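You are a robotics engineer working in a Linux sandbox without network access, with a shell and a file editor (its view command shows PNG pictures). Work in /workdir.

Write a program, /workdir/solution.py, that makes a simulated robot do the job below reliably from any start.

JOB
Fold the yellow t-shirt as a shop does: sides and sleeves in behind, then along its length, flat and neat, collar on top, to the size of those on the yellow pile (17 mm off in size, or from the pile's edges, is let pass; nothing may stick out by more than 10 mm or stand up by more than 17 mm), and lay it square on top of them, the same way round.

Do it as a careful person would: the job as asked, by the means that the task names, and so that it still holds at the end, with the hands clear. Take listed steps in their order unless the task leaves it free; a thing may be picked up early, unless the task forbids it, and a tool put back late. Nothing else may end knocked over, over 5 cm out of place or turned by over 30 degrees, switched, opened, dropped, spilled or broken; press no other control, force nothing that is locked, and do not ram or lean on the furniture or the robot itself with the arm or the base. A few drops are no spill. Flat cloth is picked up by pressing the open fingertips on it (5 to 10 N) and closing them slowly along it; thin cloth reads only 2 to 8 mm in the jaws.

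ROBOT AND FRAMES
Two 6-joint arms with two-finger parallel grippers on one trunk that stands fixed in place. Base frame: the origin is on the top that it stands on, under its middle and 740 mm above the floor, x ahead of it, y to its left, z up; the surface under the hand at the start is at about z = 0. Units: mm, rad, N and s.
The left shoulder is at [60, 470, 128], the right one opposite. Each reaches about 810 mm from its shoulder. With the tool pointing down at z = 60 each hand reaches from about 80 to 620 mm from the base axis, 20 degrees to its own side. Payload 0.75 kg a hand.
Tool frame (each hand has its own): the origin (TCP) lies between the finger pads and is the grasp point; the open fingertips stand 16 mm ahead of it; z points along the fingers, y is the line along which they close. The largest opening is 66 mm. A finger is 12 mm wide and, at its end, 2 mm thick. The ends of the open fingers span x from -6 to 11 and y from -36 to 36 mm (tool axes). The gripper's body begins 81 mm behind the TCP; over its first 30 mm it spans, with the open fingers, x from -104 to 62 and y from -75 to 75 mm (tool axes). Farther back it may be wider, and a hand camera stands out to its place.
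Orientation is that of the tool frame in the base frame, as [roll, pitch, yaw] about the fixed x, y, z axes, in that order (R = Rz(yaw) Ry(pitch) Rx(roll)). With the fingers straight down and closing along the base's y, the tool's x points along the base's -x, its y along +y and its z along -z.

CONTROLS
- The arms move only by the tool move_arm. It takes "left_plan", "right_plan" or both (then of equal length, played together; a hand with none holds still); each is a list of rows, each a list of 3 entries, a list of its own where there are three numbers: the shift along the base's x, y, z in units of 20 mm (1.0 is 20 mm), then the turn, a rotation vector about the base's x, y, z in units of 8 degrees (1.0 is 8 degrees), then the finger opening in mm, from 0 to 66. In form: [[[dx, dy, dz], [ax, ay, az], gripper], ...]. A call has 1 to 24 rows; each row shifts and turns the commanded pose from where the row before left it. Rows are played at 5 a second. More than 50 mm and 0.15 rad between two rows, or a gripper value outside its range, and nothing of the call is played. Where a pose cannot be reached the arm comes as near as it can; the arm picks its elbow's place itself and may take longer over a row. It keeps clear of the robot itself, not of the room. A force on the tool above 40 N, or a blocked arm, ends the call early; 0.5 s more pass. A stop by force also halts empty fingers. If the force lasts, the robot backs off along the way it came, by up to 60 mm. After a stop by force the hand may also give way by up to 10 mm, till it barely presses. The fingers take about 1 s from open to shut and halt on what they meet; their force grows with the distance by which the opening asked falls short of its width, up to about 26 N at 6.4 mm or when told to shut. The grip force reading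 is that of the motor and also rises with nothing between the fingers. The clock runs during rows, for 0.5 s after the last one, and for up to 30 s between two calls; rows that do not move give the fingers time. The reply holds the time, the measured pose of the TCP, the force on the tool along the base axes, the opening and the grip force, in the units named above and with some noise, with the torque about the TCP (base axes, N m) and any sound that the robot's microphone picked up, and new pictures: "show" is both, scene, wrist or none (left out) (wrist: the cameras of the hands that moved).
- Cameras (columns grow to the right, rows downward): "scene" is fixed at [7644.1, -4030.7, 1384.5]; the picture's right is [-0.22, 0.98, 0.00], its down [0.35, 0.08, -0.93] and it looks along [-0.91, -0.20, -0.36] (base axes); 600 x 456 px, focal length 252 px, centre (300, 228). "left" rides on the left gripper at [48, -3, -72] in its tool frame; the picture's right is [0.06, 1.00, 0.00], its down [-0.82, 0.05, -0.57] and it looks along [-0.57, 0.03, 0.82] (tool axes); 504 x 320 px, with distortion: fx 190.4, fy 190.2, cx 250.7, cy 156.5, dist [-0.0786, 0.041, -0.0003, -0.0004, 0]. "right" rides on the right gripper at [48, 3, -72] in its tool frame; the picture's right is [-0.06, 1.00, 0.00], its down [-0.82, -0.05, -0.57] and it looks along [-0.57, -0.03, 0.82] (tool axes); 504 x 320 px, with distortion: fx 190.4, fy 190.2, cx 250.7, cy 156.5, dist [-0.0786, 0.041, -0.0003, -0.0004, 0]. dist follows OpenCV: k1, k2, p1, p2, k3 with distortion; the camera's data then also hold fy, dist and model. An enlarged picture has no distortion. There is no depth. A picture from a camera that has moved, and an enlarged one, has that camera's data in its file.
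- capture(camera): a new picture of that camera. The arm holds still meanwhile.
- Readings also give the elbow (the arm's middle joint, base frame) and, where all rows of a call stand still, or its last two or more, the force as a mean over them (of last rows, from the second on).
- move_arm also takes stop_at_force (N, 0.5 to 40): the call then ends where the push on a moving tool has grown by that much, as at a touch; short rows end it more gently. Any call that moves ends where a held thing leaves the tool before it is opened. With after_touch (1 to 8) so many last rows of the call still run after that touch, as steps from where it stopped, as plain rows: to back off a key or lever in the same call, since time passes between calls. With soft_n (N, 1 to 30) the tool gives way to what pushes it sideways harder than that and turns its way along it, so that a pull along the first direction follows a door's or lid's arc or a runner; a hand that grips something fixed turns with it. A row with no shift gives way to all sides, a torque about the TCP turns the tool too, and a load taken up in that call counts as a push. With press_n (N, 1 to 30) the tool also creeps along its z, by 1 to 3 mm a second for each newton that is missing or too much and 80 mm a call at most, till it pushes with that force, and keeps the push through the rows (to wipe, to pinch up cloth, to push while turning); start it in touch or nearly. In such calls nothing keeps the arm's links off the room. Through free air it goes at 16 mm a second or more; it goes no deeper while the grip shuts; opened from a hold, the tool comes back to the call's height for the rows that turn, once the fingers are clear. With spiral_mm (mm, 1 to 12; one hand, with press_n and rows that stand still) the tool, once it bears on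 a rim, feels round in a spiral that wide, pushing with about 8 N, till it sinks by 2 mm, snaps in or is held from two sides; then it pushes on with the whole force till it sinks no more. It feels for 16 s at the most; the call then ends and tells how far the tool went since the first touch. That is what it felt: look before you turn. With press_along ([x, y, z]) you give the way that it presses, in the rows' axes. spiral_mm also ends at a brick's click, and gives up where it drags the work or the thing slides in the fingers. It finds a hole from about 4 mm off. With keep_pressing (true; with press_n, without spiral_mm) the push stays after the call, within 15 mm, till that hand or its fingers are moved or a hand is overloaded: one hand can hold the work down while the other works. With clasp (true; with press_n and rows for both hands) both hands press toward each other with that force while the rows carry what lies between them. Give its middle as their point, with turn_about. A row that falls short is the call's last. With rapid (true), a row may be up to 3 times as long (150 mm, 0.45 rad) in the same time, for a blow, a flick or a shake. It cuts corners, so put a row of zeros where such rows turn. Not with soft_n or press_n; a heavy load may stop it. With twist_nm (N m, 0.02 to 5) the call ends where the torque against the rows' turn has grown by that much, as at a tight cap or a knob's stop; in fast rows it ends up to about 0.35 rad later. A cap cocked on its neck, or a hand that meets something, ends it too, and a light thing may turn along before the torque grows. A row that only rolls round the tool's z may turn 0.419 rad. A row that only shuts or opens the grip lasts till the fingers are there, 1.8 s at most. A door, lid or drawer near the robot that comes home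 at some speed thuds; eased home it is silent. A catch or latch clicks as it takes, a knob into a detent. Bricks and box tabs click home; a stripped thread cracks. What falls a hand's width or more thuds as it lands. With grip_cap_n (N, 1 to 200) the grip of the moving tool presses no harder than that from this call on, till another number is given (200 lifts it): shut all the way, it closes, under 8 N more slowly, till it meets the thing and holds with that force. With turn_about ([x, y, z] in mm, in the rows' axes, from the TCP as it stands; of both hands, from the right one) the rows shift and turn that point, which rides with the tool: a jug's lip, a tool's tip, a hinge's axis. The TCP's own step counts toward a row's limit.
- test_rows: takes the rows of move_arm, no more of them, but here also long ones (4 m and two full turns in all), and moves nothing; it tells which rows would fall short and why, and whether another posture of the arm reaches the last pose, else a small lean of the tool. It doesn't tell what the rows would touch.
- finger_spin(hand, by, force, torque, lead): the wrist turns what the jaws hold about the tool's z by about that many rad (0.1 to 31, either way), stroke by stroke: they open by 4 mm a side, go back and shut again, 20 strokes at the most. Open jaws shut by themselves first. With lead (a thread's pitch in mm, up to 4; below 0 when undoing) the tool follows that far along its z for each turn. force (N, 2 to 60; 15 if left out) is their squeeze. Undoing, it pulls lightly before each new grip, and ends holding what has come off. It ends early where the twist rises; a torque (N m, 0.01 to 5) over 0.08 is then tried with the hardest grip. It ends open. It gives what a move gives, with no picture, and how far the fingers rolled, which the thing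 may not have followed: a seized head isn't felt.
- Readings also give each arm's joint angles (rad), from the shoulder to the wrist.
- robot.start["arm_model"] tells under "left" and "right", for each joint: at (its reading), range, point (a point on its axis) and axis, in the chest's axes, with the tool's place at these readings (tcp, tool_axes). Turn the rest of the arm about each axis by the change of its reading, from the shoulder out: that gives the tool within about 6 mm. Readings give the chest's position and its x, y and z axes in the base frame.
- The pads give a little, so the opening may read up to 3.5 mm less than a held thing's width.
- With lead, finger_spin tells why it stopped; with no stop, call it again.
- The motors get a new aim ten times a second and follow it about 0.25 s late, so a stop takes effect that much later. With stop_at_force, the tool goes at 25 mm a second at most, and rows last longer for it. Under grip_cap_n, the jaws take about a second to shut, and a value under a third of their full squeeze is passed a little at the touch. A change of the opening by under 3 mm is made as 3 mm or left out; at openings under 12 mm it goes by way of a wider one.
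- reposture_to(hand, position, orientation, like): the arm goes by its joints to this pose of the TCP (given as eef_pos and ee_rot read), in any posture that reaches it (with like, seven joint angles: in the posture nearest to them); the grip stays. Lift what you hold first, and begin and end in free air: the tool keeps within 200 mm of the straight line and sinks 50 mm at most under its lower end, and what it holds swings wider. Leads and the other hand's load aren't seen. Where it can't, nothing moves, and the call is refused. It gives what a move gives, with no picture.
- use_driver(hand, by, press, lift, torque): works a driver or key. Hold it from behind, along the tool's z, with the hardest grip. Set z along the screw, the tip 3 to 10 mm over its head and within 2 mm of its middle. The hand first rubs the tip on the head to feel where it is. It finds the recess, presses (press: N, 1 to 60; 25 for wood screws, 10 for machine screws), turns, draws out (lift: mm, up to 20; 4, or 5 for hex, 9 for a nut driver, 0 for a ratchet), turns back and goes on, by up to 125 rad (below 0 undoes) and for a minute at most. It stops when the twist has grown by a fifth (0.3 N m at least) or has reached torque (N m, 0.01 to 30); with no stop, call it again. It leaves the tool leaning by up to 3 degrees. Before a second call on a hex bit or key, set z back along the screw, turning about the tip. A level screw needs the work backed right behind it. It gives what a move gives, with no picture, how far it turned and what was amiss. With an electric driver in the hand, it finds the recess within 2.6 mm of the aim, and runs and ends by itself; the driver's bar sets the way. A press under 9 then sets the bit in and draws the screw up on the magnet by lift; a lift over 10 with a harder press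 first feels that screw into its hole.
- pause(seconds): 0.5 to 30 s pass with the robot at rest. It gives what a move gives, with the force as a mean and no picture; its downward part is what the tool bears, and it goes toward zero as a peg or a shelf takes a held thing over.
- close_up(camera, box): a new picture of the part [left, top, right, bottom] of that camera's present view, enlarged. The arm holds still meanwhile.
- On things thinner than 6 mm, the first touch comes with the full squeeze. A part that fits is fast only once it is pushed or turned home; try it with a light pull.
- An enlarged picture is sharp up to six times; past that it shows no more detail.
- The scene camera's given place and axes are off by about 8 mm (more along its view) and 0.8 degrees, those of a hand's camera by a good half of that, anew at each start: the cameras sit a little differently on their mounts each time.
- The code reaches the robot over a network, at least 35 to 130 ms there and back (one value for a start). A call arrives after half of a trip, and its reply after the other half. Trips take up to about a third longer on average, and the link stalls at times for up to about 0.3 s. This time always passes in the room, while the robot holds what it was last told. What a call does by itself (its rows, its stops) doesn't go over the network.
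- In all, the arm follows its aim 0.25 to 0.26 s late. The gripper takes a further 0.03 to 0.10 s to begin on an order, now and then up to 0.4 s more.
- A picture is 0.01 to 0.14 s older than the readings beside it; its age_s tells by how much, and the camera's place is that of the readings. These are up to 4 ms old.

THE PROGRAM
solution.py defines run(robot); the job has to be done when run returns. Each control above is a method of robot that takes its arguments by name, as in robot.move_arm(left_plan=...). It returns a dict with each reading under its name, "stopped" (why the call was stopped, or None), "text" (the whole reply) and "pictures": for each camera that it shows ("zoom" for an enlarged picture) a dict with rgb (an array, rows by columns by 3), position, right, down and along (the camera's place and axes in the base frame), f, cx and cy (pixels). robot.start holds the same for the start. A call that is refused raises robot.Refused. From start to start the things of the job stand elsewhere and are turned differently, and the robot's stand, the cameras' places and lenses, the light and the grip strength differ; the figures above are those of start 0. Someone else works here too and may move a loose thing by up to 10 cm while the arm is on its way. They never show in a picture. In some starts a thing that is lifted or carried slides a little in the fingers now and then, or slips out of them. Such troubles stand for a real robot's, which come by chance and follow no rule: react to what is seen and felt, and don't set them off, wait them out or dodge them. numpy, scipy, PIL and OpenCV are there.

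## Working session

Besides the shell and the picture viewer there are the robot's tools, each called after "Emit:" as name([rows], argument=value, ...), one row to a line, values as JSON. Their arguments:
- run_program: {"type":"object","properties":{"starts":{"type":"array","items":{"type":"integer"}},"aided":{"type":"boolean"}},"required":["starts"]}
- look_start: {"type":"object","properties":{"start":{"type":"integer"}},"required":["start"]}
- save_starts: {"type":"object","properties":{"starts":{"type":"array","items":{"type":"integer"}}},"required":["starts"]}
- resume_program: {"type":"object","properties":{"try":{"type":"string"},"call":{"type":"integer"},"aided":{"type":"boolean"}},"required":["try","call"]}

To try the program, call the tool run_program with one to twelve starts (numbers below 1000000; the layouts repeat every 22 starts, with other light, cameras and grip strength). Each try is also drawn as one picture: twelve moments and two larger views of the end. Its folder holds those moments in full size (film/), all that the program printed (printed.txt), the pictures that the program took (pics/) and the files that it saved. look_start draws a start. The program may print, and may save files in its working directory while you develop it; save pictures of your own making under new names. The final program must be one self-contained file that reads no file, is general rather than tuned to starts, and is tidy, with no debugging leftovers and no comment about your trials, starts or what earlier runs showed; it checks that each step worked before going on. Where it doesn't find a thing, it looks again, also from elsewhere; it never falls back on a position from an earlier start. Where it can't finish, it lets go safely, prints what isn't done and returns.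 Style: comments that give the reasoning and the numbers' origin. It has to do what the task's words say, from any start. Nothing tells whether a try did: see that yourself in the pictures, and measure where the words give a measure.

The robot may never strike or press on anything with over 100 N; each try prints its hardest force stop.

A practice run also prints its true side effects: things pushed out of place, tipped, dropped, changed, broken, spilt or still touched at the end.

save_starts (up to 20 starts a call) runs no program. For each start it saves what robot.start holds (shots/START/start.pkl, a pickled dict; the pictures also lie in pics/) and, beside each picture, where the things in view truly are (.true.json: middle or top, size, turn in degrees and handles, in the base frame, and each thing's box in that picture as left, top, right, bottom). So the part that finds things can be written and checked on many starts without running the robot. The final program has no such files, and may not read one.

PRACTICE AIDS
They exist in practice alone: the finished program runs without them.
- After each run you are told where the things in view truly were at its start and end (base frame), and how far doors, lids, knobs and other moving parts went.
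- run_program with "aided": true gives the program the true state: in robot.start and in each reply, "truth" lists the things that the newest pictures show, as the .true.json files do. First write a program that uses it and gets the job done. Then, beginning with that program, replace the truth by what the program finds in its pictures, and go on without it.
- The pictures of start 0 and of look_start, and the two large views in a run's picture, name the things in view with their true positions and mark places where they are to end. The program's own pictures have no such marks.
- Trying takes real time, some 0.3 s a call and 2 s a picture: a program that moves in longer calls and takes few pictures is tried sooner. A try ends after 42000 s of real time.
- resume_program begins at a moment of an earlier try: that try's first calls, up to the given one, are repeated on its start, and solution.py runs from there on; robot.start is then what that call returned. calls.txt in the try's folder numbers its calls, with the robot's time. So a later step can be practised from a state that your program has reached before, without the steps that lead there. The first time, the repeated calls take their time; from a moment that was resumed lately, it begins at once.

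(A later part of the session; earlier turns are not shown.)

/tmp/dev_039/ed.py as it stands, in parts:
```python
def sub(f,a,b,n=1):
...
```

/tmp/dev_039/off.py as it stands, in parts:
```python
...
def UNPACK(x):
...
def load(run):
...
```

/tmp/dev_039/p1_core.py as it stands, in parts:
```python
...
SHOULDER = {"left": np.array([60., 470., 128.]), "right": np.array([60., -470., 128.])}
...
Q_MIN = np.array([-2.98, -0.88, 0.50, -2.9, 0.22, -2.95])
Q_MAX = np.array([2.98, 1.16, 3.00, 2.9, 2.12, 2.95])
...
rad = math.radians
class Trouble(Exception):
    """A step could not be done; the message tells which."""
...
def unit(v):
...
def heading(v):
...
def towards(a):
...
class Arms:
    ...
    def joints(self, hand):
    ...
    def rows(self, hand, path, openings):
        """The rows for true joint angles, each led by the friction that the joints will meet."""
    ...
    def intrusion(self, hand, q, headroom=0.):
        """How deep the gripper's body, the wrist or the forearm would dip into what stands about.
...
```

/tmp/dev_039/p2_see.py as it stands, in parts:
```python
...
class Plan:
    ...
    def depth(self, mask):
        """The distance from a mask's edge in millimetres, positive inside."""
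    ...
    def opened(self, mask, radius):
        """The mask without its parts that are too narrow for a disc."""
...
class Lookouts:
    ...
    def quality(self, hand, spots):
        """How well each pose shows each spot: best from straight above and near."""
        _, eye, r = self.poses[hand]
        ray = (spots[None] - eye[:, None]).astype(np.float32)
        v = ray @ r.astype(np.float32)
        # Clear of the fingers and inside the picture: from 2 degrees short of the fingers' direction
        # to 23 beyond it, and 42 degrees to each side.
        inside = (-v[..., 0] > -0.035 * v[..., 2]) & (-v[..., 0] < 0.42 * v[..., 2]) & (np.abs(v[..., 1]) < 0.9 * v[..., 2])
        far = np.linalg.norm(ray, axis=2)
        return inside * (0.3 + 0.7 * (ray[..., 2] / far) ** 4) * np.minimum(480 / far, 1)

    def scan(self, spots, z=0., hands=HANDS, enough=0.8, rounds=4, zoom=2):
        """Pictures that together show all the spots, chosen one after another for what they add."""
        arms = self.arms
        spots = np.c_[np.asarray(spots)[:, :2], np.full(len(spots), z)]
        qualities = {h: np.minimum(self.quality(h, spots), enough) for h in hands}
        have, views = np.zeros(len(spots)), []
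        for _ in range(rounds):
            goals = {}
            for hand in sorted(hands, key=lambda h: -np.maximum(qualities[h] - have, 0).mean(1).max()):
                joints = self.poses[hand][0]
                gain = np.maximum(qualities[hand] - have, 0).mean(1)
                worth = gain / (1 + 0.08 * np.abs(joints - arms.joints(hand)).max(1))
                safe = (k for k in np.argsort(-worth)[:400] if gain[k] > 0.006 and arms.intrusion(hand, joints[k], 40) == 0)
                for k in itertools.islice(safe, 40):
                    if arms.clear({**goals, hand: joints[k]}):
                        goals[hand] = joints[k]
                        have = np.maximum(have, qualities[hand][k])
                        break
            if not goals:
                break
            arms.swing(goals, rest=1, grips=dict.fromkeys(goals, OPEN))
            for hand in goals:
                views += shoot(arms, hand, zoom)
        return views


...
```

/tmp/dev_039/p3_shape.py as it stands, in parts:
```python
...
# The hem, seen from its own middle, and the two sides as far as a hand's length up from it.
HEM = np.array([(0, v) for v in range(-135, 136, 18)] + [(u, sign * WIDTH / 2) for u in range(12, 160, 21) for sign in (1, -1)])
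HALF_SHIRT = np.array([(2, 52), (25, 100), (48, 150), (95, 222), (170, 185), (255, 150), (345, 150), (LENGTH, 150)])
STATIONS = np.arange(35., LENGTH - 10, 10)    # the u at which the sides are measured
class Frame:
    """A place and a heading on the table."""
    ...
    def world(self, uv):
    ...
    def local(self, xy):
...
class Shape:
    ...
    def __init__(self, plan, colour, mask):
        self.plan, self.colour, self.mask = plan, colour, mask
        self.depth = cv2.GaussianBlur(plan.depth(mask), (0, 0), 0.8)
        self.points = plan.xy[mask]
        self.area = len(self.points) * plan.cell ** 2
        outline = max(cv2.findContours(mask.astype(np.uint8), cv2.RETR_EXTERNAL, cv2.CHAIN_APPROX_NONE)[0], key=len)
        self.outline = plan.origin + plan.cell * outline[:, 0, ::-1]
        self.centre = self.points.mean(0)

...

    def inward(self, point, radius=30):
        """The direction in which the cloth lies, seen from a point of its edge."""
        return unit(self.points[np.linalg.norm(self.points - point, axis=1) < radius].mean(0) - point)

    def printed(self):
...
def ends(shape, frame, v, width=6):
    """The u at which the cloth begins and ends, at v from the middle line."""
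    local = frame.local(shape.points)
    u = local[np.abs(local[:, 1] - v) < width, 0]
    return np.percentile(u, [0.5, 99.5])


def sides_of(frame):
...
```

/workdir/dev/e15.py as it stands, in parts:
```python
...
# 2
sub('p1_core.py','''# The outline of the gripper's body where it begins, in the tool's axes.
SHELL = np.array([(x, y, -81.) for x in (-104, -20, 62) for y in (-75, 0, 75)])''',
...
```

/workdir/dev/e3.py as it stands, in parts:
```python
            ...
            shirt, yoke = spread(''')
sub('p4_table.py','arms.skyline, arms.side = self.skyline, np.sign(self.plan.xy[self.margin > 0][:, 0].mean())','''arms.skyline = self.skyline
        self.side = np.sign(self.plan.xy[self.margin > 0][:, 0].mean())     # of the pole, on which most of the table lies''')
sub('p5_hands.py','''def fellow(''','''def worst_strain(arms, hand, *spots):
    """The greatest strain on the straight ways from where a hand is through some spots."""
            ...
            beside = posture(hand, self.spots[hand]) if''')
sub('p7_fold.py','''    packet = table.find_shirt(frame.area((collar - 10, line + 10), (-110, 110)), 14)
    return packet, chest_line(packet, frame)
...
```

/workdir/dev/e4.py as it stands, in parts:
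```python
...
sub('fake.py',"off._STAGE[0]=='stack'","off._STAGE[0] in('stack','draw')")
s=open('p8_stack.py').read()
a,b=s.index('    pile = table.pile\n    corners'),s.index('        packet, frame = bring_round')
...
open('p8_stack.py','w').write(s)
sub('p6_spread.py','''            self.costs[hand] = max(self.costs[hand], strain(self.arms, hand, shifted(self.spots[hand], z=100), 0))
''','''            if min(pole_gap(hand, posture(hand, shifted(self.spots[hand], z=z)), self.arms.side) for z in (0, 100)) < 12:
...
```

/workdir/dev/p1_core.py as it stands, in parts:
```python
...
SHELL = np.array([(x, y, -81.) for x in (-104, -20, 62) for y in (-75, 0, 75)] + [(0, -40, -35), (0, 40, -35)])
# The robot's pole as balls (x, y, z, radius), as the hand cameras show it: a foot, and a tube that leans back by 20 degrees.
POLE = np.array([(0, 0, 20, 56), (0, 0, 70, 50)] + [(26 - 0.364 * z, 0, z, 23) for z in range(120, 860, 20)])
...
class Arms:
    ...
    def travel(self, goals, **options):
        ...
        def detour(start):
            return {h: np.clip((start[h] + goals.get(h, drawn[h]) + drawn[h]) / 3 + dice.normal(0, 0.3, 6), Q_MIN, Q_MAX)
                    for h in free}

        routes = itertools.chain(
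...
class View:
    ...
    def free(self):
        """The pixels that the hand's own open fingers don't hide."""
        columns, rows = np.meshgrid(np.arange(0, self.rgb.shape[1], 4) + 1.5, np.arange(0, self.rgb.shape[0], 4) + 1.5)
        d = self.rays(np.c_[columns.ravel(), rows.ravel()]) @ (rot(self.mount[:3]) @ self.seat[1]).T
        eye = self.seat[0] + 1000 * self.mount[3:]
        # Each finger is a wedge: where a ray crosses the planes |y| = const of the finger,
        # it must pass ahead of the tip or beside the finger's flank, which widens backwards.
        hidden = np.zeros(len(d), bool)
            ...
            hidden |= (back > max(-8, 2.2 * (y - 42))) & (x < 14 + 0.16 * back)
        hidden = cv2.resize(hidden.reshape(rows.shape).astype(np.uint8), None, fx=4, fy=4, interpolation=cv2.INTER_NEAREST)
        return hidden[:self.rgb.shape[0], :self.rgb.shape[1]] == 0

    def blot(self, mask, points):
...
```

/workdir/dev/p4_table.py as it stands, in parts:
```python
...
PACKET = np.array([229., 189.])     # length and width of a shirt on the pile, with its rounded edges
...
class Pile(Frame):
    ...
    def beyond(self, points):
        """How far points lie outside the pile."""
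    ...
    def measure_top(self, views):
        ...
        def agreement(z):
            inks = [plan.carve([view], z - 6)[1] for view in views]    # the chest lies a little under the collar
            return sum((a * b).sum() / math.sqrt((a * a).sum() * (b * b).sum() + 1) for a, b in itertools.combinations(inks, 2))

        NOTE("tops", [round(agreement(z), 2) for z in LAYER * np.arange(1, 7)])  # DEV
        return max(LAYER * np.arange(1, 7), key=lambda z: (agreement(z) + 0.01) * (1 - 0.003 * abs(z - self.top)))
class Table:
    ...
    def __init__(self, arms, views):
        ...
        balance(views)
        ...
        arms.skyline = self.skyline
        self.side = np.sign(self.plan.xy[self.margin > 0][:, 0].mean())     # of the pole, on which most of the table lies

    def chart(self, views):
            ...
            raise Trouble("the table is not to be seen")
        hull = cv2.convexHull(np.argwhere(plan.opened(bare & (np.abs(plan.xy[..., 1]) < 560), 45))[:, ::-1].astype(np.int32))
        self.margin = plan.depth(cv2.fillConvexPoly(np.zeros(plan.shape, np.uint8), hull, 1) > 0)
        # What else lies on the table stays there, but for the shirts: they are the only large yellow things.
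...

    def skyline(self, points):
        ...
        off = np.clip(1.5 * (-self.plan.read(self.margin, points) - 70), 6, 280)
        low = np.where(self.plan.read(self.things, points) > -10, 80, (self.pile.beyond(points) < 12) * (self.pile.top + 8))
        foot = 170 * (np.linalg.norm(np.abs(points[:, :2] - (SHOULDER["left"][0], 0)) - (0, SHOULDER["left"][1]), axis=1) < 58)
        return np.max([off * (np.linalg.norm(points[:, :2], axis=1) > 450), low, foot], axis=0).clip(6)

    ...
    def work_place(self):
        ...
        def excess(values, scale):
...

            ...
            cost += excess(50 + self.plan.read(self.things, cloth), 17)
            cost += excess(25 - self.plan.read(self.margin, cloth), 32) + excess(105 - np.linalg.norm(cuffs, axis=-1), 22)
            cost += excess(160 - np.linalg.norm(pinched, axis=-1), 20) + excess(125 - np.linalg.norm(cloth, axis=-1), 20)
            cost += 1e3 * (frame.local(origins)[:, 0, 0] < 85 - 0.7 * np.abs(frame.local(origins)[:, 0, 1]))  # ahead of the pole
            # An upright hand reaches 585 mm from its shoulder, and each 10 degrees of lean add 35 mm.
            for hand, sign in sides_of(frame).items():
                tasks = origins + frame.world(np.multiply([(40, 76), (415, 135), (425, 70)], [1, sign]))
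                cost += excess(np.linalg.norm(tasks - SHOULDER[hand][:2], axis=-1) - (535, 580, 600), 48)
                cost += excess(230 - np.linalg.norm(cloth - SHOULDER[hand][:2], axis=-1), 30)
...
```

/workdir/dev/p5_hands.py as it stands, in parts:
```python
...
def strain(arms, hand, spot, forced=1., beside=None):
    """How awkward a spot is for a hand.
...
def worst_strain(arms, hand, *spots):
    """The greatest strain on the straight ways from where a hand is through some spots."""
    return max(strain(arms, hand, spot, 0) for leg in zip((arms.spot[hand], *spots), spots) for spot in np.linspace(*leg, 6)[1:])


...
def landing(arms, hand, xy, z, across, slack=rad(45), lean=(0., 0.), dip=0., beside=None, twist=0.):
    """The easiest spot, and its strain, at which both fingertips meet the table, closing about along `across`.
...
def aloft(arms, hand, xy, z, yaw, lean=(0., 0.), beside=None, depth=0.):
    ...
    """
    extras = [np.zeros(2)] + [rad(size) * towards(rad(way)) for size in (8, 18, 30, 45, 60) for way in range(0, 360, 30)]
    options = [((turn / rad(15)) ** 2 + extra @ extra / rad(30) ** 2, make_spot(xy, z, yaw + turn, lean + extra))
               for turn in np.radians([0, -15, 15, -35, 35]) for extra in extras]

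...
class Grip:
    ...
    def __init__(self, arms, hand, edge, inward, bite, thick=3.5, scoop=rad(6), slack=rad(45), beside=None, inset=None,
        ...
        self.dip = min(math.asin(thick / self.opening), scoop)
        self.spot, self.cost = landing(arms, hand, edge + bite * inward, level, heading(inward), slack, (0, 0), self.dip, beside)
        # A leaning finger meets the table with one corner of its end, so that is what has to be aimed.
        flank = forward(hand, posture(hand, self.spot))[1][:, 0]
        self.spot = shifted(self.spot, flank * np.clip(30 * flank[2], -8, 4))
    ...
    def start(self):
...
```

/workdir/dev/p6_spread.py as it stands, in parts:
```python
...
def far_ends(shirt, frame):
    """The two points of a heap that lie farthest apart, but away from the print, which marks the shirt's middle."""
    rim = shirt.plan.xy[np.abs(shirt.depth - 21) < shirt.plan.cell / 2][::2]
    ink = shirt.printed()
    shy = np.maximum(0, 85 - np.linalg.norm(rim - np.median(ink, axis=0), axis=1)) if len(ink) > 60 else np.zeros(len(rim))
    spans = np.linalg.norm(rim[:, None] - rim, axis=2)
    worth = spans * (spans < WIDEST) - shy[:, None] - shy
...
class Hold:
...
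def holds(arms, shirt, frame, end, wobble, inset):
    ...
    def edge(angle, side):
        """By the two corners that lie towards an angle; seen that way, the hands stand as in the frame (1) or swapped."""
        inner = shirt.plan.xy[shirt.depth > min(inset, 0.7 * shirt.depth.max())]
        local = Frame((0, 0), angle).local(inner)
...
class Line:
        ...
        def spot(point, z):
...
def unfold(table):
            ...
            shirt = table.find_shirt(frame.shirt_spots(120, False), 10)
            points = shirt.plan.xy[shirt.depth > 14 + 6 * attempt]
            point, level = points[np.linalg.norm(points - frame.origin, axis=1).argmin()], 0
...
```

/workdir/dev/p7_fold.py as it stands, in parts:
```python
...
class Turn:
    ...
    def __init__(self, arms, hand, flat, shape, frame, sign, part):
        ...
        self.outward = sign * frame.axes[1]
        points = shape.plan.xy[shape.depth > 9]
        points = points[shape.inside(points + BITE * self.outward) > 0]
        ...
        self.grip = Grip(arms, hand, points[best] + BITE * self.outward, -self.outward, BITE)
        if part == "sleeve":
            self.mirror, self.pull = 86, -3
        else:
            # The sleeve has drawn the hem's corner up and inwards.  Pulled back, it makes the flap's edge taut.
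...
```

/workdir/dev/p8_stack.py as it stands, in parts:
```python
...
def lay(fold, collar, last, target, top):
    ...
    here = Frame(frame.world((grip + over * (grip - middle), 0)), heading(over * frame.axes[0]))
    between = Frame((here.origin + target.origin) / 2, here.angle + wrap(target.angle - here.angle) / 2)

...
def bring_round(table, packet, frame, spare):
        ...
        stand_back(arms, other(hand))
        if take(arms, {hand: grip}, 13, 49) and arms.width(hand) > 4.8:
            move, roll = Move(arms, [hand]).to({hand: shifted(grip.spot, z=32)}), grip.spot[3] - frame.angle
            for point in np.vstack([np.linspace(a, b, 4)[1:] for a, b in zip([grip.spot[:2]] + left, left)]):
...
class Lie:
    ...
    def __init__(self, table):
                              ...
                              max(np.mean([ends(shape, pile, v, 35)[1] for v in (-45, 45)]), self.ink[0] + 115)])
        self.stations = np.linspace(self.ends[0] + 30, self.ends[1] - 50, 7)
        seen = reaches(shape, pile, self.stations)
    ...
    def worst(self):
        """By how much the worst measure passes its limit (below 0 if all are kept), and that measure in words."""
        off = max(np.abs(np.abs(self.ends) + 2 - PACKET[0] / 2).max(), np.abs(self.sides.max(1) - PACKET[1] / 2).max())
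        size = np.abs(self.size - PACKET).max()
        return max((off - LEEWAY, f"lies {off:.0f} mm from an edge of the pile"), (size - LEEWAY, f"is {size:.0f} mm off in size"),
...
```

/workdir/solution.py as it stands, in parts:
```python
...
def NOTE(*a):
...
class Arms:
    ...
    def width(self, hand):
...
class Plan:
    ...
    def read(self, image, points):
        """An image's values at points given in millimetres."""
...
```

```bash
cd /workdir; ls runs/040_start422; ls runs/040_start422/pics | head -8; ls runs/040_start422/pics | tail -8; ls runs/040_start422/pics | wc -l; ls runs/040_start422/film; cat runs/040_start422/printed.txt | cut -c1-600; head -5 runs/040_start422/calls.txt | cut -c1-300; f=$(ls runs/040_start422/pics/*.json | tail -1); cat $f | cut -c1-900; df -h /workdir | tail -1; cat dev/off.py
```

```text
calls.txt
film
film.png
log.pkl
log.txt
pics
printed.txt
solution.py
000_left.json
000_left.png
000_right.json
000_right.png
000_scene.json
000_scene.png
002_left.json
002_left.png
376_right.json
376_right.png
384_right.json
384_right.png
386_right.json
386_right.png
389_right.json
389_right.png
420
00_0s.png
01_17s.png
02_45s.png
03_64s.png
04_82s.png
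05_111s.png
06_135s.png
07_171s.png
08_202s.png
09_239s.png
10_300s.png
11_336s.png
The shirt is folded and lies on the pile.
1 1.7 s move_arm
2 1.8 s capture
3 1.8 s capture
4 3.6 s move_arm
5 3.6 s capture
{"position": [223.6, -184.7, 340.6], "right": [0.0643, 0.9976, -0.0244], "down": [0.9847, -0.0595, 0.1639], "along": [0.162, -0.0346, -0.9862], "f": 190.4, "cx": 250.7, "cy": 156.5, "fy": 190.2, "dist": [-0.0786, 0.041, -0.0003, -0.0004, 0], "model": "radial", "age_s": 0.029}
/dev/vda        252G   17G   65G  21% /
# offline helpers
import sys, os, glob, json
for f in ['p0_dev.py']+sorted(glob.glob('/workdir/dev/p[1-8]_*.py')):
    exec(compile(open(os.path.join('/workdir/dev',f)).read(),f,'exec'))
np.set_printoptions(suppress=True,linewidth=200,precision=2)
class FakeRobot:
    def __init__(s,start): s.start=start
def UNPACK(x):
    if isinstance(x,list): return [UNPACK(y) for y in x]
    if isinstance(x,dict):
        if '__view__' in x:
            v=View.__new__(View); v.fellow=np.r_[0,DRAWN_IN]; v.unhidden=None; v.layers=None; v.gain=np.ones(3,np.float32); v.__dict__.update(x['__view__'])
            if v.rgb.ndim<3: v.rgb=np.ascontiguousarray(cv2.imdecode(v.rgb,1)[...,::-1])
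            return v
        return {k:UNPACK(v) for k,v in x.items()}
    return x
def load(run):
    L,K=pickle.load(open(f'/workdir/runs/{run}/log.pkl','rb')); return L,UNPACK(K)
def save(path,img): cv2.imwrite(path,np.ascontiguousarray(np.clip(img,0,255).astype(np.uint8)[...,::-1]))
def tile(ims,cols,labels=None):
    ims=[np.clip(i if i.ndim==3 else np.dstack([i]*3),0,255).astype(np.uint8) for i in ims]
    h=max(i.shape[0] for i in ims);w=max(i.shape[1] for i in ims)
    W=np.zeros((h*((len(ims)+cols-1)//cols),w*cols,3),np.uint8)
    for k,i in enumerate(ims):
        y,x=(k//cols)*h,(k%cols)*w; W[y:y+i.shape[0],x:x+i.shape[1]]=i
        if labels: cv2.putText(W,str(labels[k]),(x+3,y+14),0,.5,(255,0,255),1,cv2.LINE_AA)
    return W
def grid(img,P,step=50):
    """plan image turned so that x is up and y is left, with a labelled grid"""
    im=np.ascontiguousarray(np.clip(img,0,255).astype(np.uint8)[::-1,::-1]); H,W=im.shape[:2]
    x0,y0=P.origin; x1,y1=P.xy[-1,-1]
    for x in range(int(np.ceil(x0/step))*step,int(x1)+1,step):
        r=int(round((x1-x)/P.cell)); cv2.putText(im,str(x),(1,r-2),0,.35,(200,0,0),1,cv2.LINE_AA)
        for y in range(int(np.ceil(y0/step))*step,int(y1)+1,step):
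            c=int(round((y1-y)/P.cell)); cv2.drawMarker(im,(c,r),(255,0,0),cv2.MARKER_CROSS,5)
    for y in range(int(np.ceil(y0/step))*step,int(y1)+1,step):
        cv2.putText(im,str(y),(int((y1-y)/P.cell)+2,H-3),0,.35,(200,0,0),1,cv2.LINE_AA)
    return im
def px(P,xy):
    x1,y1=P.xy[-1,-1]; return (int(round((y1-xy[1])/P.cell)),int(round((x1-xy[0])/P.cell)))
def marks(im,P,T):
    if not T: return im
    for k,c in enumerate(T['own_corners']+[T['neck']]):
        cv2.circle(im,px(P,c),3,(0,0,255),-1); cv2.putText(im,['h0','h1','s2','s3','n'][k],tuple(np.add(px(P,c),(4,-3)).tolist()),0,.4,(0,0,255),1,cv2.LINE_AA)
    return im
PL=json.load(open('/workdir/dev/piles.json'))
def layout(s):
    L,K=load(f'012_start{s}' if s<11 else f'013_start{s}')
    V=K['scan']+K['survey']; G={h:np.ones(3,np.float32) for h in HANDS}
    for v in V: v.gain=G[v.hand]
    balance(V); return L,K
def fake_table(s):
    q=PL[str(s)]; p=Pile.__new__(Pile); Frame.__init__(p,q[:2],rad(q[2])); p.top=62
    T=Table.__new__(Table); T.plan=Plan((0,0),850,5.); T.pile=p
    T.margin,T.things=pickle.load(open(f'/tmp/table{s}.pkl','rb'))[:2]
    T.arms=Arms(FakeRobot(pickle.load(open(f'/workdir/shots/{s}/start.pkl','rb')))); T.arms.skyline=T.skyline; T.arms.side=-1 if s==17 else 1
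    return T
```

```bash
cd /workdir/dev; cat > /tmp/q.py <<'E'
import sys; sys.path.insert(0,'/workdir/dev')
from off import *
for r in ('040_start457','040_start422','039_start396'):
    L,K=pickle.load(open(f'/workdir/runs/{r}/log.pkl','rb'))
    print(K['final_T']); print(K['pile_T'])
    v=UNPACK(K['final'])[0]; print(v.hand,v.seat[0],v.seat[1].round(4).tolist())
    for v in UNPACK(K['chart'])[:2]: print(v.hand,v.seat[0],v.seat[1].round(4).tolist(), v.k.ravel(), v.dist)
E
python3 /tmp/q.py; grep -c . /workdir/runs/040_start422/calls.txt; sed -n 36,60p /workdir/runs/040_start422/calls.txt | tr '\n' ';'
```

```text
{'name': 'yellow t-shirt', 'centre': [51.0, 232.0, 74.0], 'corners': [[169.0, 173.0, 83.0], [128.0, 334.0, 81.0], [-82.0, 307.0, 63.0], [-37.0, 120.0, 69.0]], 'top_z': 93.0, 'own_corners': [[-8.0, 175.0, 70.0], [-35.0, 251.0, 70.0], [-2.0, 212.0, 74.0], [43.0, 240.0, 67.0]], 'lies_open': 0.3, 'neck': [-68.0, 204.0, 64.0]}
{'name': 'folded yellow t-shirt', 'centre': [38.0, 229.0, 52.0], 'size': [189.0, 229.0, 21.0], 'yaw': 100.0, 'tilt': 0, 'foot_top_z': [42.0, 62.0]}
left [ 50.67  -4.54 -69.64] [[0.0584, -0.8168, -0.5739], [0.9983, 0.0473, 0.0343], [-0.0008, -0.575, 0.8182]]
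left [ 50.9   -4.72 -69.51] [[0.0607, -0.8169, -0.5736], [0.9982, 0.0511, 0.0328], [0.0026, -0.5746, 0.8185]] [190.4   0.  250.2   0.  190.2 156.    0.    0.    1. ] [-0.08  0.04 -0.   -0.    0.  ]
right [ 46.74   3.4  -71.92] [[-0.06, -0.8167, -0.574], [0.9982, -0.0483, -0.0356], [0.0013, -0.5751, 0.8181]] [190.4   0.  250.2   0.  190.2 156.    0.    0.    1. ] [-0.08  0.04 -0.   -0.    0.  ]
{'name': 'yellow t-shirt', 'centre': [214.0, -193.0, 75.0], 'corners': [[285.0, -75.0, 74.0], [92.0, -154.0, 77.0], [167.0, -318.0, 69.0], [349.0, -231.0, 73.0]], 'top_z': 94.0, 'own_corners': [[263.0, -96.0, 68.0], [299.0, -213.0, 68.0], [242.0, -169.0, 77.0], [235.0, -160.0, 67.0]], 'lies_open': 0.3, 'neck': [326.0, -151.0, 64.0]}
{'name': 'folded yellow t-shirt', 'centre': [222.0, -191.0, 52.0], 'size': [189.0, 229.0, 21.0], 'yaw': -67.0, 'tilt': 0, 'foot_top_z': [42.0, 62.0]}
right [ 46.49   3.39 -72.18] [[-0.0613, -0.8167, -0.5738], [0.9981, -0.05, -0.0354], [0.0002, -0.5749, 0.8182]]
left [ 48.96  -4.26 -70.72] [[0.0595, -0.8173, -0.5731], [0.9982, 0.0495, 0.033], [0.0014, -0.5741, 0.8188]] [190.4   0.  250.2   0.  190.2 156.    0.    0.    1. ] [-0.08  0.04 -0.   -0.    0.  ]
right [ 46.78   3.31 -72.02] [[-0.0603, -0.8167, -0.5739], [0.9982, -0.049, -0.0352], [0.0006, -0.575, 0.8182]] [190.4   0.  250.2   0.  190.2 156.    0.    0.    1. ] [-0.08  0.04 -0.   -0.    0.  ]
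{'name': 'yellow t-shirt', 'centre': [162.0, -219.0, 74.0], 'corners': [[196.0, -80.0, 66.0], [32.0, -205.0, 81.0], [123.0, -338.0, 67.0], [305.0, -221.0, 74.0]], 'top_z': 93.0, 'own_corners': [[212.0, -152.0, 67.0], [256.0, -205.0, 67.0], [234.0, -237.0, 75.0], [176.0, -203.0, 68.0]], 'lies_open': 0.28, 'neck': [255.0, -148.0, 64.0]}
{'name': 'folded yellow t-shirt', 'centre': [167.0, -211.0, 52.0], 'size': [189.0, 229.0, 21.0], 'yaw': -59.0, 'tilt': 0, 'foot_top_z': [42.0, 62.0]}
right [ 46.79   3.6  -72.01] [[-0.0608, -0.8155, -0.5756], [0.9981, -0.0499, -0.0348], [-0.0004, -0.5766, 0.817]]
left [ 48.84  -4.42 -70.81] [[0.0589, -0.816, -0.575], [0.9983, 0.0498, 0.0316], [0.0028, -0.5759, 0.8175]] [190.4   0.  250.2   0.  190.2 156.    0.    0.    1. ] [-0.08  0.04 -0.   -0.    0.  ]
right [ 46.6    3.65 -71.97] [[-0.0592, -0.8152, -0.5762], [0.9982, -0.0492, -0.033], [-0.0014, -0.5771, 0.8167]] [190.4   0.  250.2   0.  190.2 156.    0.    0.    1. ] [-0.08  0.04 -0.   -0.    0.  ]
354
36 22.2 s capture;37 34.0 s move_arm;38 34.0 s capture;39 34.0 s capture;40 35.8 s move_arm;41 35.9 s capture;42 35.9 s capture;43 37.3 s move_arm;44 37.3 s capture;45 37.4 s capture;46 39.1 s move_arm;47 39.2 s capture;48 40.9 s move_arm;49 43.5 s move_arm;50 43.5 s capture;51 43.6 s close_up;52 43.7 s close_up;53 44.6 s move_arm;54 44.6 s capture;55 44.7 s close_up;56 44.8 s close_up;57 45.9 s move_arm;58 46.0 s capture;59 46.0 s close_up;60 46.1 s close_up;
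```

```bash
cd /workdir/dev; cp -r /workdir/dev /tmp/dev_040; cat > /tmp/e.py <<'E'
import sys; sys.path.insert(0,'/workdir/dev')
from ed import sub
sub('p7_fold.py', '''        if part == "sleeve":
            self.mirror, self.pull = 86, -3
''', '''        # The fold is round, so it ends up some 5 mm outside the line in which the pinched point is mirrored.
        if part == "sleeve":
            self.mirror, self.pull = 85.5, -3
''')
sub('p8_stack.py', '''    between = Frame((here.origin''', '''    if over < 0:      # laid like this, it is measured to land a little towards its fold and beyond its aim
        target = Frame(target.world((4, 0)) + 6 * unit(here.origin - target.origin), target.angle)
    between = Frame((here.origin''')
sub('p8_stack.py', '''        self.stations = np.linspace(self.ends[0] + 30''', '''        self.overhang = -pile.local(shape.outline)[:, 0].min() - PACKET[0] / 2     # of a fold that lies aslant
        self.stations = np.linspace(self.ends[0] + 30''')
sub('p8_stack.py', '''        off = max(np.abs(np.abs(self.ends) + 2 - PACKET[0] / 2).max(), np.abs(self.sides.max(1) - PACKET[1] / 2).max())
''', '''        off = np.abs(np.r_[np.abs(self.ends) + 2 - PACKET[0] / 2, self.sides.max(1) - PACKET[1] / 2, self.overhang]).max()
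''')
sub('p3_shape.py', '''    u = local[np.abs(local[:, 1] - v) < width, 0]
''', '''    u = local[np.abs(local[:, 1] - v) < width, 0]
    if not len(u):
        raise Trouble("the shirt has lost its shape")
''')
sub('p3_shape.py', '''    def inward(self, point, radius=30):
        """The direction in which the cloth lies, seen from a point of its edge."""
        return unit(self.points[np.linalg.norm(self.points - point, axis=1) < radius].mean(0) - point)
''', '''    def core(self, inset):
        """The points that lie that far inside the edge, or as far as a narrow patch allows."""
        return self.plan.xy[self.depth > min(inset, 0.7 * self.depth.max())]
''')
sub('p6_spread.py', '''inner = shirt.plan.xy[shirt.depth > min(inset, 0.7 * shirt.depth.max())]''', '''inner = shirt.core(inset)''')
sub('p6_spread.py', '''points = shirt.plan.xy[shirt.depth > 14 + 6 * attempt]''', '''points = shirt.core(14 + 6 * attempt)''')
sub('p6_spread.py', '''    rim = shirt.plan.xy[np.abs(shirt.depth - 21) < shirt.plan.cell / 2][::2]
''', '''    rim = shirt.plan.xy[np.abs(shirt.depth - min(21, 0.7 * shirt.depth.max())) < shirt.plan.cell / 2][::2]
''')
sub('p7_fold.py', '''points = shape.plan.xy[shape.depth > 9]''', '''points = shape.core(9)''')
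E
grep -n "\.inward(" p*.py; python3 /tmp/e.py; cat ed.py; python3 -c "import pyflakes; print(pyflakes.__version__)"; python3 -c "import pycodestyle"; python3 -c "import pylint"; cat dryall.sh; python3 --version
```

```text
def sub(f,a,b,n=1):
    s=open('/workdir/dev/'+f).read(); assert a in s,(f,a); open('/workdir/dev/'+f,'w').write(s.replace(a,b) if n==0 else s.replace(a,b,n))
#!/bin/bash
cd /workdir/dev; export OMP_NUM_THREADS=1 OPENBLAS_NUM_THREADS=1
echo "$@" | tr ' ' '\n' | xargs -P2 -I{} sh -c 'python3 fk.py x.py {} > /tmp/dry/out{}.txt 2>&1'
for s in "$@"; do echo "--- $(tail -1 /tmp/dry/out$s.txt | cut -c1-150)  FAKE: $(grep FAKE /tmp/dry/out$s.txt | awk '{print $2,$3,$NF}' | sed 's/\[array.*,//' | sort | uniq -c | tr -s ' ' | tr '\n' ';' | cut -c1-200)"
awk '/^=====/{st=$2" "$NF} /^TIGHT|TROUBLE|NO CLEAR/{print "   ",st,substr($0,1,80)} /===== fetch/{print "    fetch"}' /tmp/dry/$s/log.txt | awk '!(/TIGHT/ && $5>8 && $7>4 && $9<30 && $11>-0.05)' | head -6; done
Python 3.13.15Traceback (most recent call last):
  File "<string>", line 1, in <module>
    import pyflakes; print(pyflakes.__version__)
    ^^^^^^^^^^^^^^^
ModuleNotFoundError: No module named 'pyflakes'
Traceback (most recent call last):
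  File "<string>", line 1, in <module>
    import pycodestyle
ModuleNotFoundError: No module named 'pycodestyle'
Traceback (most recent call last):
  File "<string>", line 1, in <module>
    import pylint
ModuleNotFoundError: No module named 'pylint'
```

```bash
cd /workdir; awk '/===== draw call 644/{f=1} f{print} /===== draw call 705/{c++} c&&n++>25{exit}' runs/040_start435/log.txt | grep -E "pinched|slid|edge|=====|seen|STOP" | cut -c1-200
```

```text
===== draw call 644
  edge right -1.0 74
pinched {'right': ([-231.5, -67.9, -1.1], 3.6, 3.7)}
  slid right [ 3.17 -0.15]
seen 19 draw area 38977 centre [-307.39  -37.85] open 0.28 top 40.0 [[-368.0, -57.0, 2.0], [-361.0, 3.0, 7.0], [-366.0, -49.0, 12.0], [-312.0, -25.0, 5.0]] [-403.0, 8.0, 2.0]
===== draw call 665
  edge right -1.0 74
pinched {'right': ([-232.2, -65.2, -0.8], 4.0, 3.1)}
  slid right [ 3.34 -0.69]
seen 20 draw area 38817 centre [-306.24  -37.63] open 0.28 top 39.0 [[-368.0, -58.0, 2.0], [-361.0, 3.0, 6.0], [-365.0, -49.0, 12.0], [-312.0, -25.0, 5.0]] [-402.0, 7.0, 2.0]
===== draw call 685
  edge right 0.0 74
pinched {'right': ([-234.3, -61.0, -0.3], 4.0, 2.6)}
  slid right [3.33 0.68]
seen 21 draw area 39314 centre [-306.59  -36.23] open 0.28 top 39.0 [[-369.0, -58.0, 2.0], [-363.0, 4.0, 6.0], [-367.0, -49.0, 12.0], [-313.0, -24.0, 5.0]] [-404.0, 7.0, 2.0]
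===== draw call 705
  edge right 1.0 74
pinched {'right': ([-232.7, -59.0, -0.1], 6.5, 2.4)}
  slid right [4.19 0.87]
seen 22 draw area 40140 centre [  81.47 -174.87] open 0.28 top 39.0 [[21.0, -209.0, 2.0], [15.0, -147.0, 7.0], [23.0, -200.0, 13.0], [69.0, -164.0, 5.0]] [-24.0, -154.0, 2.0]
===== stack call 732
  edge right 1.0 74
  edge right -1.0 74
```

```bash
cd /workdir/dev; for s in 457 479 501; do grep -A8 "===== draw" ../runs/040_start$s/log.txt | grep pinched; done; cat > /tmp/e.py <<'E'
import sys; sys.path.insert(0,'/workdir/dev')
from ed import sub
sub('p8_stack.py', '''13, 49) and arms.width(hand) > 4.8:
''', '''13, 49) and arms.width(hand) > 3:      # four layers at least, in the fold's middle
''')
E
python3 /tmp/e.py
cat > head.py <<'E'
"""Folds the yellow t-shirt as a shop does and lays it on the yellow pile.

1. The arms are calibrated from the hand cameras' pictures, and the table and the pile are found.
2. The shirt is hung from both hands and drawn onto the table till it lies flat and face down.
3. Its sides and sleeves are turned in over the back, and its tail is folded up.
4. The packet is lifted by its fold and laid on the pile, chest up and with its collar over the pile's.
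5. It is drawn square, patted flat and measured.

Each pinch is checked by the jaws' opening and each step in pictures.  What has gone wrong is tried
again, if need be from step 2 on.  Lengths are in millimetres, angles in radians and forces in newtons.
"""
E
cat > final.py <<'E'
# builds the final solution.py and lints it
import glob, ast, re, collections, builtins
text = open('/workdir/dev/head.py').read() + ''.join(l for f in sorted(glob.glob('/workdir/dev/p[1-8]_*.py')) for l in open(f) if not l.rstrip().endswith('# DEV'))
open('/workdir/solution.py', 'w').write(text)
tree = ast.parse(text); compile(text, 'solution.py', 'exec')
words = collections.Counter(re.findall(r'\w+', re.sub(r'""".*?"""|#[^\n]*', '', text, flags=re.S)))
top = set()
for n in ast.walk(tree):
    if isinstance(n, (ast.FunctionDef, ast.ClassDef)) and words[n.name] < 2 and n.name != 'run': print('unused def', n.name)
    if isinstance(n, ast.Attribute) and isinstance(n.ctx, ast.Store) and not any(isinstance(m, ast.Attribute) and m.attr == n.attr and isinstance(m.ctx, ast.Load) for m in ast.walk(tree)): print('unused attr', n.attr)
for n in tree.body:
    for m in ast.walk(n) if not isinstance(n, (ast.FunctionDef, ast.ClassDef)) else [n]:
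        name = getattr(m, 'id', None) if isinstance(getattr(m, 'ctx', None), ast.Store) else (m.asname or m.name) if isinstance(m, ast.alias) else getattr(m, 'name', None)
        if name: top.add(name); words[name] < 2 and name != 'run' and print('unused', name)
def funcs(n):
    for m in n.body:
        if isinstance(m, ast.FunctionDef): yield m
        elif isinstance(m, ast.ClassDef): yield from funcs(m)
for f in funcs(tree):
    stored = {m.id for m in ast.walk(f) if isinstance(m, ast.Name) and isinstance(m.ctx, ast.Store)} | {m.arg for m in ast.walk(f) if isinstance(m, ast.arg)} | {m.name for m in ast.walk(f) if isinstance(m, (ast.FunctionDef, ast.ExceptHandler)) and m is not f and m.name}
    loaded = {m.id for m in ast.walk(f) if isinstance(m, ast.Name) and isinstance(m.ctx, ast.Load)}
    if stored - loaded - {'_', 'self'}: print('unused in', f.name, stored - loaded - {'_', 'self'})
    if loaded - stored - top - set(dir(builtins)): print('UNDEFINED in', f.name, loaded - stored - top - set(dir(builtins)))
L = text.split('\n'); print(len(L), 'lines; over 120:', sum(len(l) > 120 for l in L), 'longest', max(map(len, L)))
print([l for l in L if re.search(r'DEV|NOTE|layout|start \d|trial', l)])
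E
python3 final.py; awk 'length>120{print NR": "length}' ../solution.py | tr '\n' ' '
```

```text
pinched {'right': ([-231.2, -71.4, -1.1], 5.9, 4.1)}
pinched {'right': ([-225.5, -65.9, -2.6], 5.4, 5.6)}
pinched {'right': ([-231.0, -83.2, -1.5], 7.0, 4.3)}
pinched {'right': ([-239.6, -78.8, -0.9], 6.6, 3.6)}
unused attr mask
2208 lines; over 120: 45 longest 138
[]
41: 125 374: 121 482: 123 777: 124 793: 124 834: 128 1011: 128 1034: 122 1047: 125 1062: 124 1063: 127 1085: 123 1112: 122 1148: 122 1149: 121 1150: 129 1183: 129 1242: 121 1300: 129 1434: 127 1451: 123 1479: 122 1495: 121 1497: 121 1515: 122 1518: 126 1535: 138 1559: 124 1586: 128 1591: 123 1610: 130 1612: 129 1613: 121 1629: 132 1638: 126 1654: 121 1760: 126 1952: 122 2004: 124 2054: 126 2090: 122 2092: 131 2096: 121 2103: 132 2133: 126 
```

```bash
cd /workdir/dev; cat > /tmp/e.py <<'E'
import sys; sys.path.insert(0,'/workdir/dev')
from ed import sub
f='p1_core.py'
sub(f, "# The robot's pole as balls (x, y, z, radius), as the hand cameras show it: a foot, and a tube that leans back by 20 degrees.",
       "# The robot's pole as the cameras show it, in balls (x, y, z, radius): a foot, and a tube that leans back 20 degrees.")
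sub(f, '''        hidden = cv2.resize(hidden.reshape(rows.shape).astype(np.uint8), None, fx=4, fy=4, interpolation=cv2.INTER_NEAREST)
        return hidden[:self.rgb.shape[0], :self.rgb.shape[1]] == 0
''', '''        return ~hidden.reshape(rows.shape).repeat(4, 0).repeat(4, 1)[:self.rgb.shape[0], :self.rgb.shape[1]]
''')
sub(f, '''            return {h: np.clip((start[h] + goals.get(h, drawn[h]) + drawn[h]) / 3 + dice.normal(0, 0.3, 6), Q_MIN, Q_MAX)
                    for h in free}
''', '''            middle = {h: (start[h] + goals.get(h, drawn[h]) + drawn[h]) / 3 for h in free}
            return {h: np.clip(q + dice.normal(0, 0.3, 6), Q_MIN, Q_MAX) for h, q in middle.items()}
''')
f='p2_see.py'
sub(f, '''        inside = (-v[..., 0] > -0.035 * v[..., 2]) & (-v[..., 0] < 0.42 * v[..., 2]) & (np.abs(v[..., 1]) < 0.9 * v[..., 2])
''', '''        inside = (x < 0.035 * z) & (-x < 0.42 * z) & (np.abs(y) < 0.9 * z)
''')
sub(f, '''        v = ray @ r.astype(np.float32)
''', '''        x, y, z = np.moveaxis(ray @ r.astype(np.float32), -1, 0)
''')
sub(f, '''                safe = (k for k in np.argsort(-worth)[:400] if gain[k] > 0.006 and arms.intrusion(hand, joints[k], 40) == 0)
''', '''                safe = (k for k in np.argsort(-worth)[:400]
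                        if gain[k] > 0.006 and arms.intrusion(hand, joints[k], 40) == 0)
''')
f='p3_shape.py'
sub(f, '''HEM = np.array([(0, v) for v in range(-135, 136, 18)] + [(u''', '''HEM = np.array([(0, v) for v in range(-135, 136, 18)]
               + [(u''')
sub(f, '''self.plan, self.colour, self.mask = plan, colour, mask''', '''self.plan, self.colour = plan, colour''')
f='p4_table.py'
sub(f, '''            return sum((a * b).sum() / math.sqrt((a * a).sum() * (b * b).sum() + 1) for a, b in itertools.combinations(inks, 2))
''', '''            return sum((a * b).sum() / math.sqrt((a * a).sum() * (b * b).sum() + 1)
                       for a, b in itertools.combinations(inks, 2))
''')
sub(f, '''     # of the pole, on which most of the table lies''', '''     # of the pole, that has most of the table''')
sub(f, '''        hull = cv2.convexHull(np.argwhere(plan.opened(bare & (np.abs(plan.xy[..., 1]) < 560), 45))[:, ::-1].astype(np.int32))
''', '''        broad = plan.opened(bare & (np.abs(plan.xy[..., 1]) < 560), 45)
        hull = cv2.convexHull(np.argwhere(broad)[:, ::-1].astype(np.int32))
''')
sub(f, '''        low = np.where(self.plan.read(self.things, points) > -10, 80, (self.pile.beyond(points) < 12) * (self.pile.top + 8))
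        foot = 170 * (np.linalg.norm(np.abs(points[:, :2] - (SHOULDER["left"][0], 0)) - (0, SHOULDER["left"][1]), axis=1) < 58)
''', '''        pile = (self.pile.beyond(points) < 12) * (self.pile.top + 8)
        low = np.where(self.plan.read(self.things, points) > -10, 80, pile)
        foot = 170 * (np.hypot(points[:, 0] - SHOULDER["left"][0], np.abs(points[:, 1]) - SHOULDER["left"][1]) < 58)
''')
sub(f, '''            cost += excess(25 - self.plan.read(self.margin, cloth), 32) + excess(105 - np.linalg.norm(cuffs, axis=-1), 22)
            cost += excess(160 - np.linalg.norm(pinched, axis=-1), 20) + excess(125 - np.linalg.norm(cloth, axis=-1), 20)
            cost += 1e3 * (frame.local(origins)[:, 0, 0] < 85 - 0.7 * np.abs(frame.local(origins)[:, 0, 1]))  # ahead of the pole
''', '''            cost += excess(25 - self.plan.read(self.margin, cloth), 32)
            # All of it has to keep off the pole, and lie ahead of it.
            for points, room, scale in ((cuffs, 105, 22), (pinched, 160, 20), (cloth, 125, 20)):
                cost += excess(room - np.linalg.norm(points, axis=-1), scale)
            ahead, aside = frame.local(origins[:, 0]).T
            cost += 1e3 * (ahead < 85 - 0.7 * np.abs(aside))
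''')
f='p5_hands.py'
sub(f, '''    return max(strain(arms, hand, spot, 0) for leg in zip((arms.spot[hand], *spots), spots) for spot in np.linspace(*leg, 6)[1:])
''', '''    legs = zip((arms.spot[hand], *spots), spots)
    return max(strain(arms, hand, spot, 0) for leg in legs for spot in np.linspace(*leg, 6)[1:])
''')
sub(f, '''    extras = [np.zeros(2)] + [rad(size) * towards(rad(way)) for size in (8, 18, 30, 45, 60) for way in range(0, 360, 30)]
''', '''    extras = [np.zeros(2)] + [rad(size) * towards(rad(way))
                              for size in (8, 18, 30, 45, 60) for way in range(0, 360, 30)]
''')
sub(f, '''        self.spot, self.cost = landing(arms, hand, edge + bite * inward, level, heading(inward), slack, (0, 0), self.dip, beside)
''', '''        self.spot, self.cost = landing(arms, hand, edge + bite * inward, level, heading(inward), slack,
                                       dip=self.dip, beside=beside)
''')
f='p6_spread.py'
sub(f, '''    shy = np.maximum(0, 85 - np.linalg.norm(rim - np.median(ink, axis=0), axis=1)) if len(ink) > 60 else np.zeros(len(rim))
''', '''    shy = np.zeros(len(rim))
    if len(ink) > 60:
        shy = np.maximum(0, 85 - np.linalg.norm(rim - np.median(ink, axis=0), axis=1))
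''')
E
python3 /tmp/e.py; python3 final.py;  awk 'length>120{print NR": "$0}' ../solution.py
```

```text
2220 lines; over 120: 27 longest 138
[]
1089:         for q in easiest(options, lambda poses: sum(100 * overrun(q) + max(0., 25 - pole_gap(hand, q)) for q in poses))[0]:
1116:                 self.pile = Pile(self.look(self.near, top, enough=0.7, zoom=1), last.origin, 420 if measure else 150, top)
1444:         Move(arms, spots).to({h: make_spot(s, arms.skyline(s[None, :3])[0] + 8, s[3], s[4:]) for h, s in spots.items()}).play()
1491:     The fingers close along `across`, which a heap leaves free.  `taut` tells that the cloth between the points lies flat.
1507:                 self.arms, hand, point, 3 * self.heap, self.across, rad(90 if self.heap else 45), leans[hand], 0, beside,
1509:             if min(pole_gap(hand, posture(hand, shifted(self.spots[hand], z=z)), self.arms.side) for z in (0, 100)) < 12:
1527:         """By the two corners that lie towards an angle; seen that way, the hands stand as in the frame (1) or swapped."""
1530:         return Hold(arms, frame, {h: inner[np.argmax(local @ (1, 0.8 * side * sign))] for h, sign in sides_of(frame).items()},
1547:     sides = sorted((edge(down + turn, side) for turn in (-math.pi / 2, math.pi / 2) for side in (-1, 1)), key=lambda hold: abs(hold.turn))
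1571:         options = [(abs(turn) / 20, aloft(arms, hand, point + length * towards(way + rad(turn)), 14, arms.spot[hand][3])[0])
1598:             return np.array([(arms.spot["left"] - arms.spot["right"])[:2], (arms.tip("left") - arms.tip("right"))[:2]]) @ across
1603:             Move(arms, HANDS).to({h: shifted(arms.spot[h], sign * 6.5 * across) for h, sign in zip(HANDS, (1, -1))}).play()
1622:             (200, hang, 42), (260, hang, 60), (170, hang, 60), (260, hang, 60), (380, hang - 50, 42), (90, 45, 42), (50, 14, 30))]
1624:         lifts = [(4 * share, spot(start[:2] + (share * (way[0][0] - start)[0], 0), max(start[2], 330))) for share in (0, 0.5, 1)]
1625:         move = Move(arms, held).to({hand: easiest(lifts, lambda lift: worst_strain(arms, hand, lift, way[0][0]))[0]}, 42)
1641:     if not (Move(arms, HANDS).to({h: make_spot(s, 45, s[3], s[4:]) for h, s in line.held.items()}).play() and holding(arms, HANDS)):
1650:     move = Move(arms, HANDS).to(line.spots((line.middle + centre) / 2, 0.55 * top, (span + line.span) / 2, 0.7 * turn)[0], 42)
1666:                     for shift in itertools.product(-hold.end * np.arange(0, 91, 30), (-50, -25, 0, 25, 50))], trouble)[0]
1772:             self.mirror, self.pull = 79 - np.clip(lost, 0, 34) / 2, np.clip(ends(flat, frame, 0, 60)[1] - 12 - u[best], 0, 45)
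1964:     size = np.array([fold - collar, np.percentile(room, 75, axis=1).sum()]) + (10, 6)     # it grows so much by being laid
2016:     way = [(between, 0.6 * hang, high, 0)] if over > 0 else [(between, -0.3 * hang, high, 0), (target, 0.2 * hang, high, 5)]
2066:         strains.append(max(both_aloft(arms, {h: pile.world((u, 66 * sign)) for h, sign in sides_of(pile).items()}, z, yaws)[1]
2102:         off = np.abs(np.r_[np.abs(self.ends) + 2 - PACKET[0] / 2, self.sides.max(1) - PACKET[1] / 2, self.overhang]).max()
2104:         return max((off - LEEWAY, f"lies {off:.0f} mm from an edge of the pile"), (size - LEEWAY, f"is {size:.0f} mm off in size"),
2108:         """The edge to pinch, the way in from it and the way to draw it, to undo the greatest error; None if it is small.
2115:             return np.array([max(self.ends[0], self.ends[1] - PACKET[0]), self.skew(-100)]), np.array([1, 0]), np.array([-along, 0])
2145:             move.to({hand: shifted(spot, z=12)}).to({hand: shifted(spot, way, 12)}, 8).to().to({hand: shifted(spot, way)}, 10)
```

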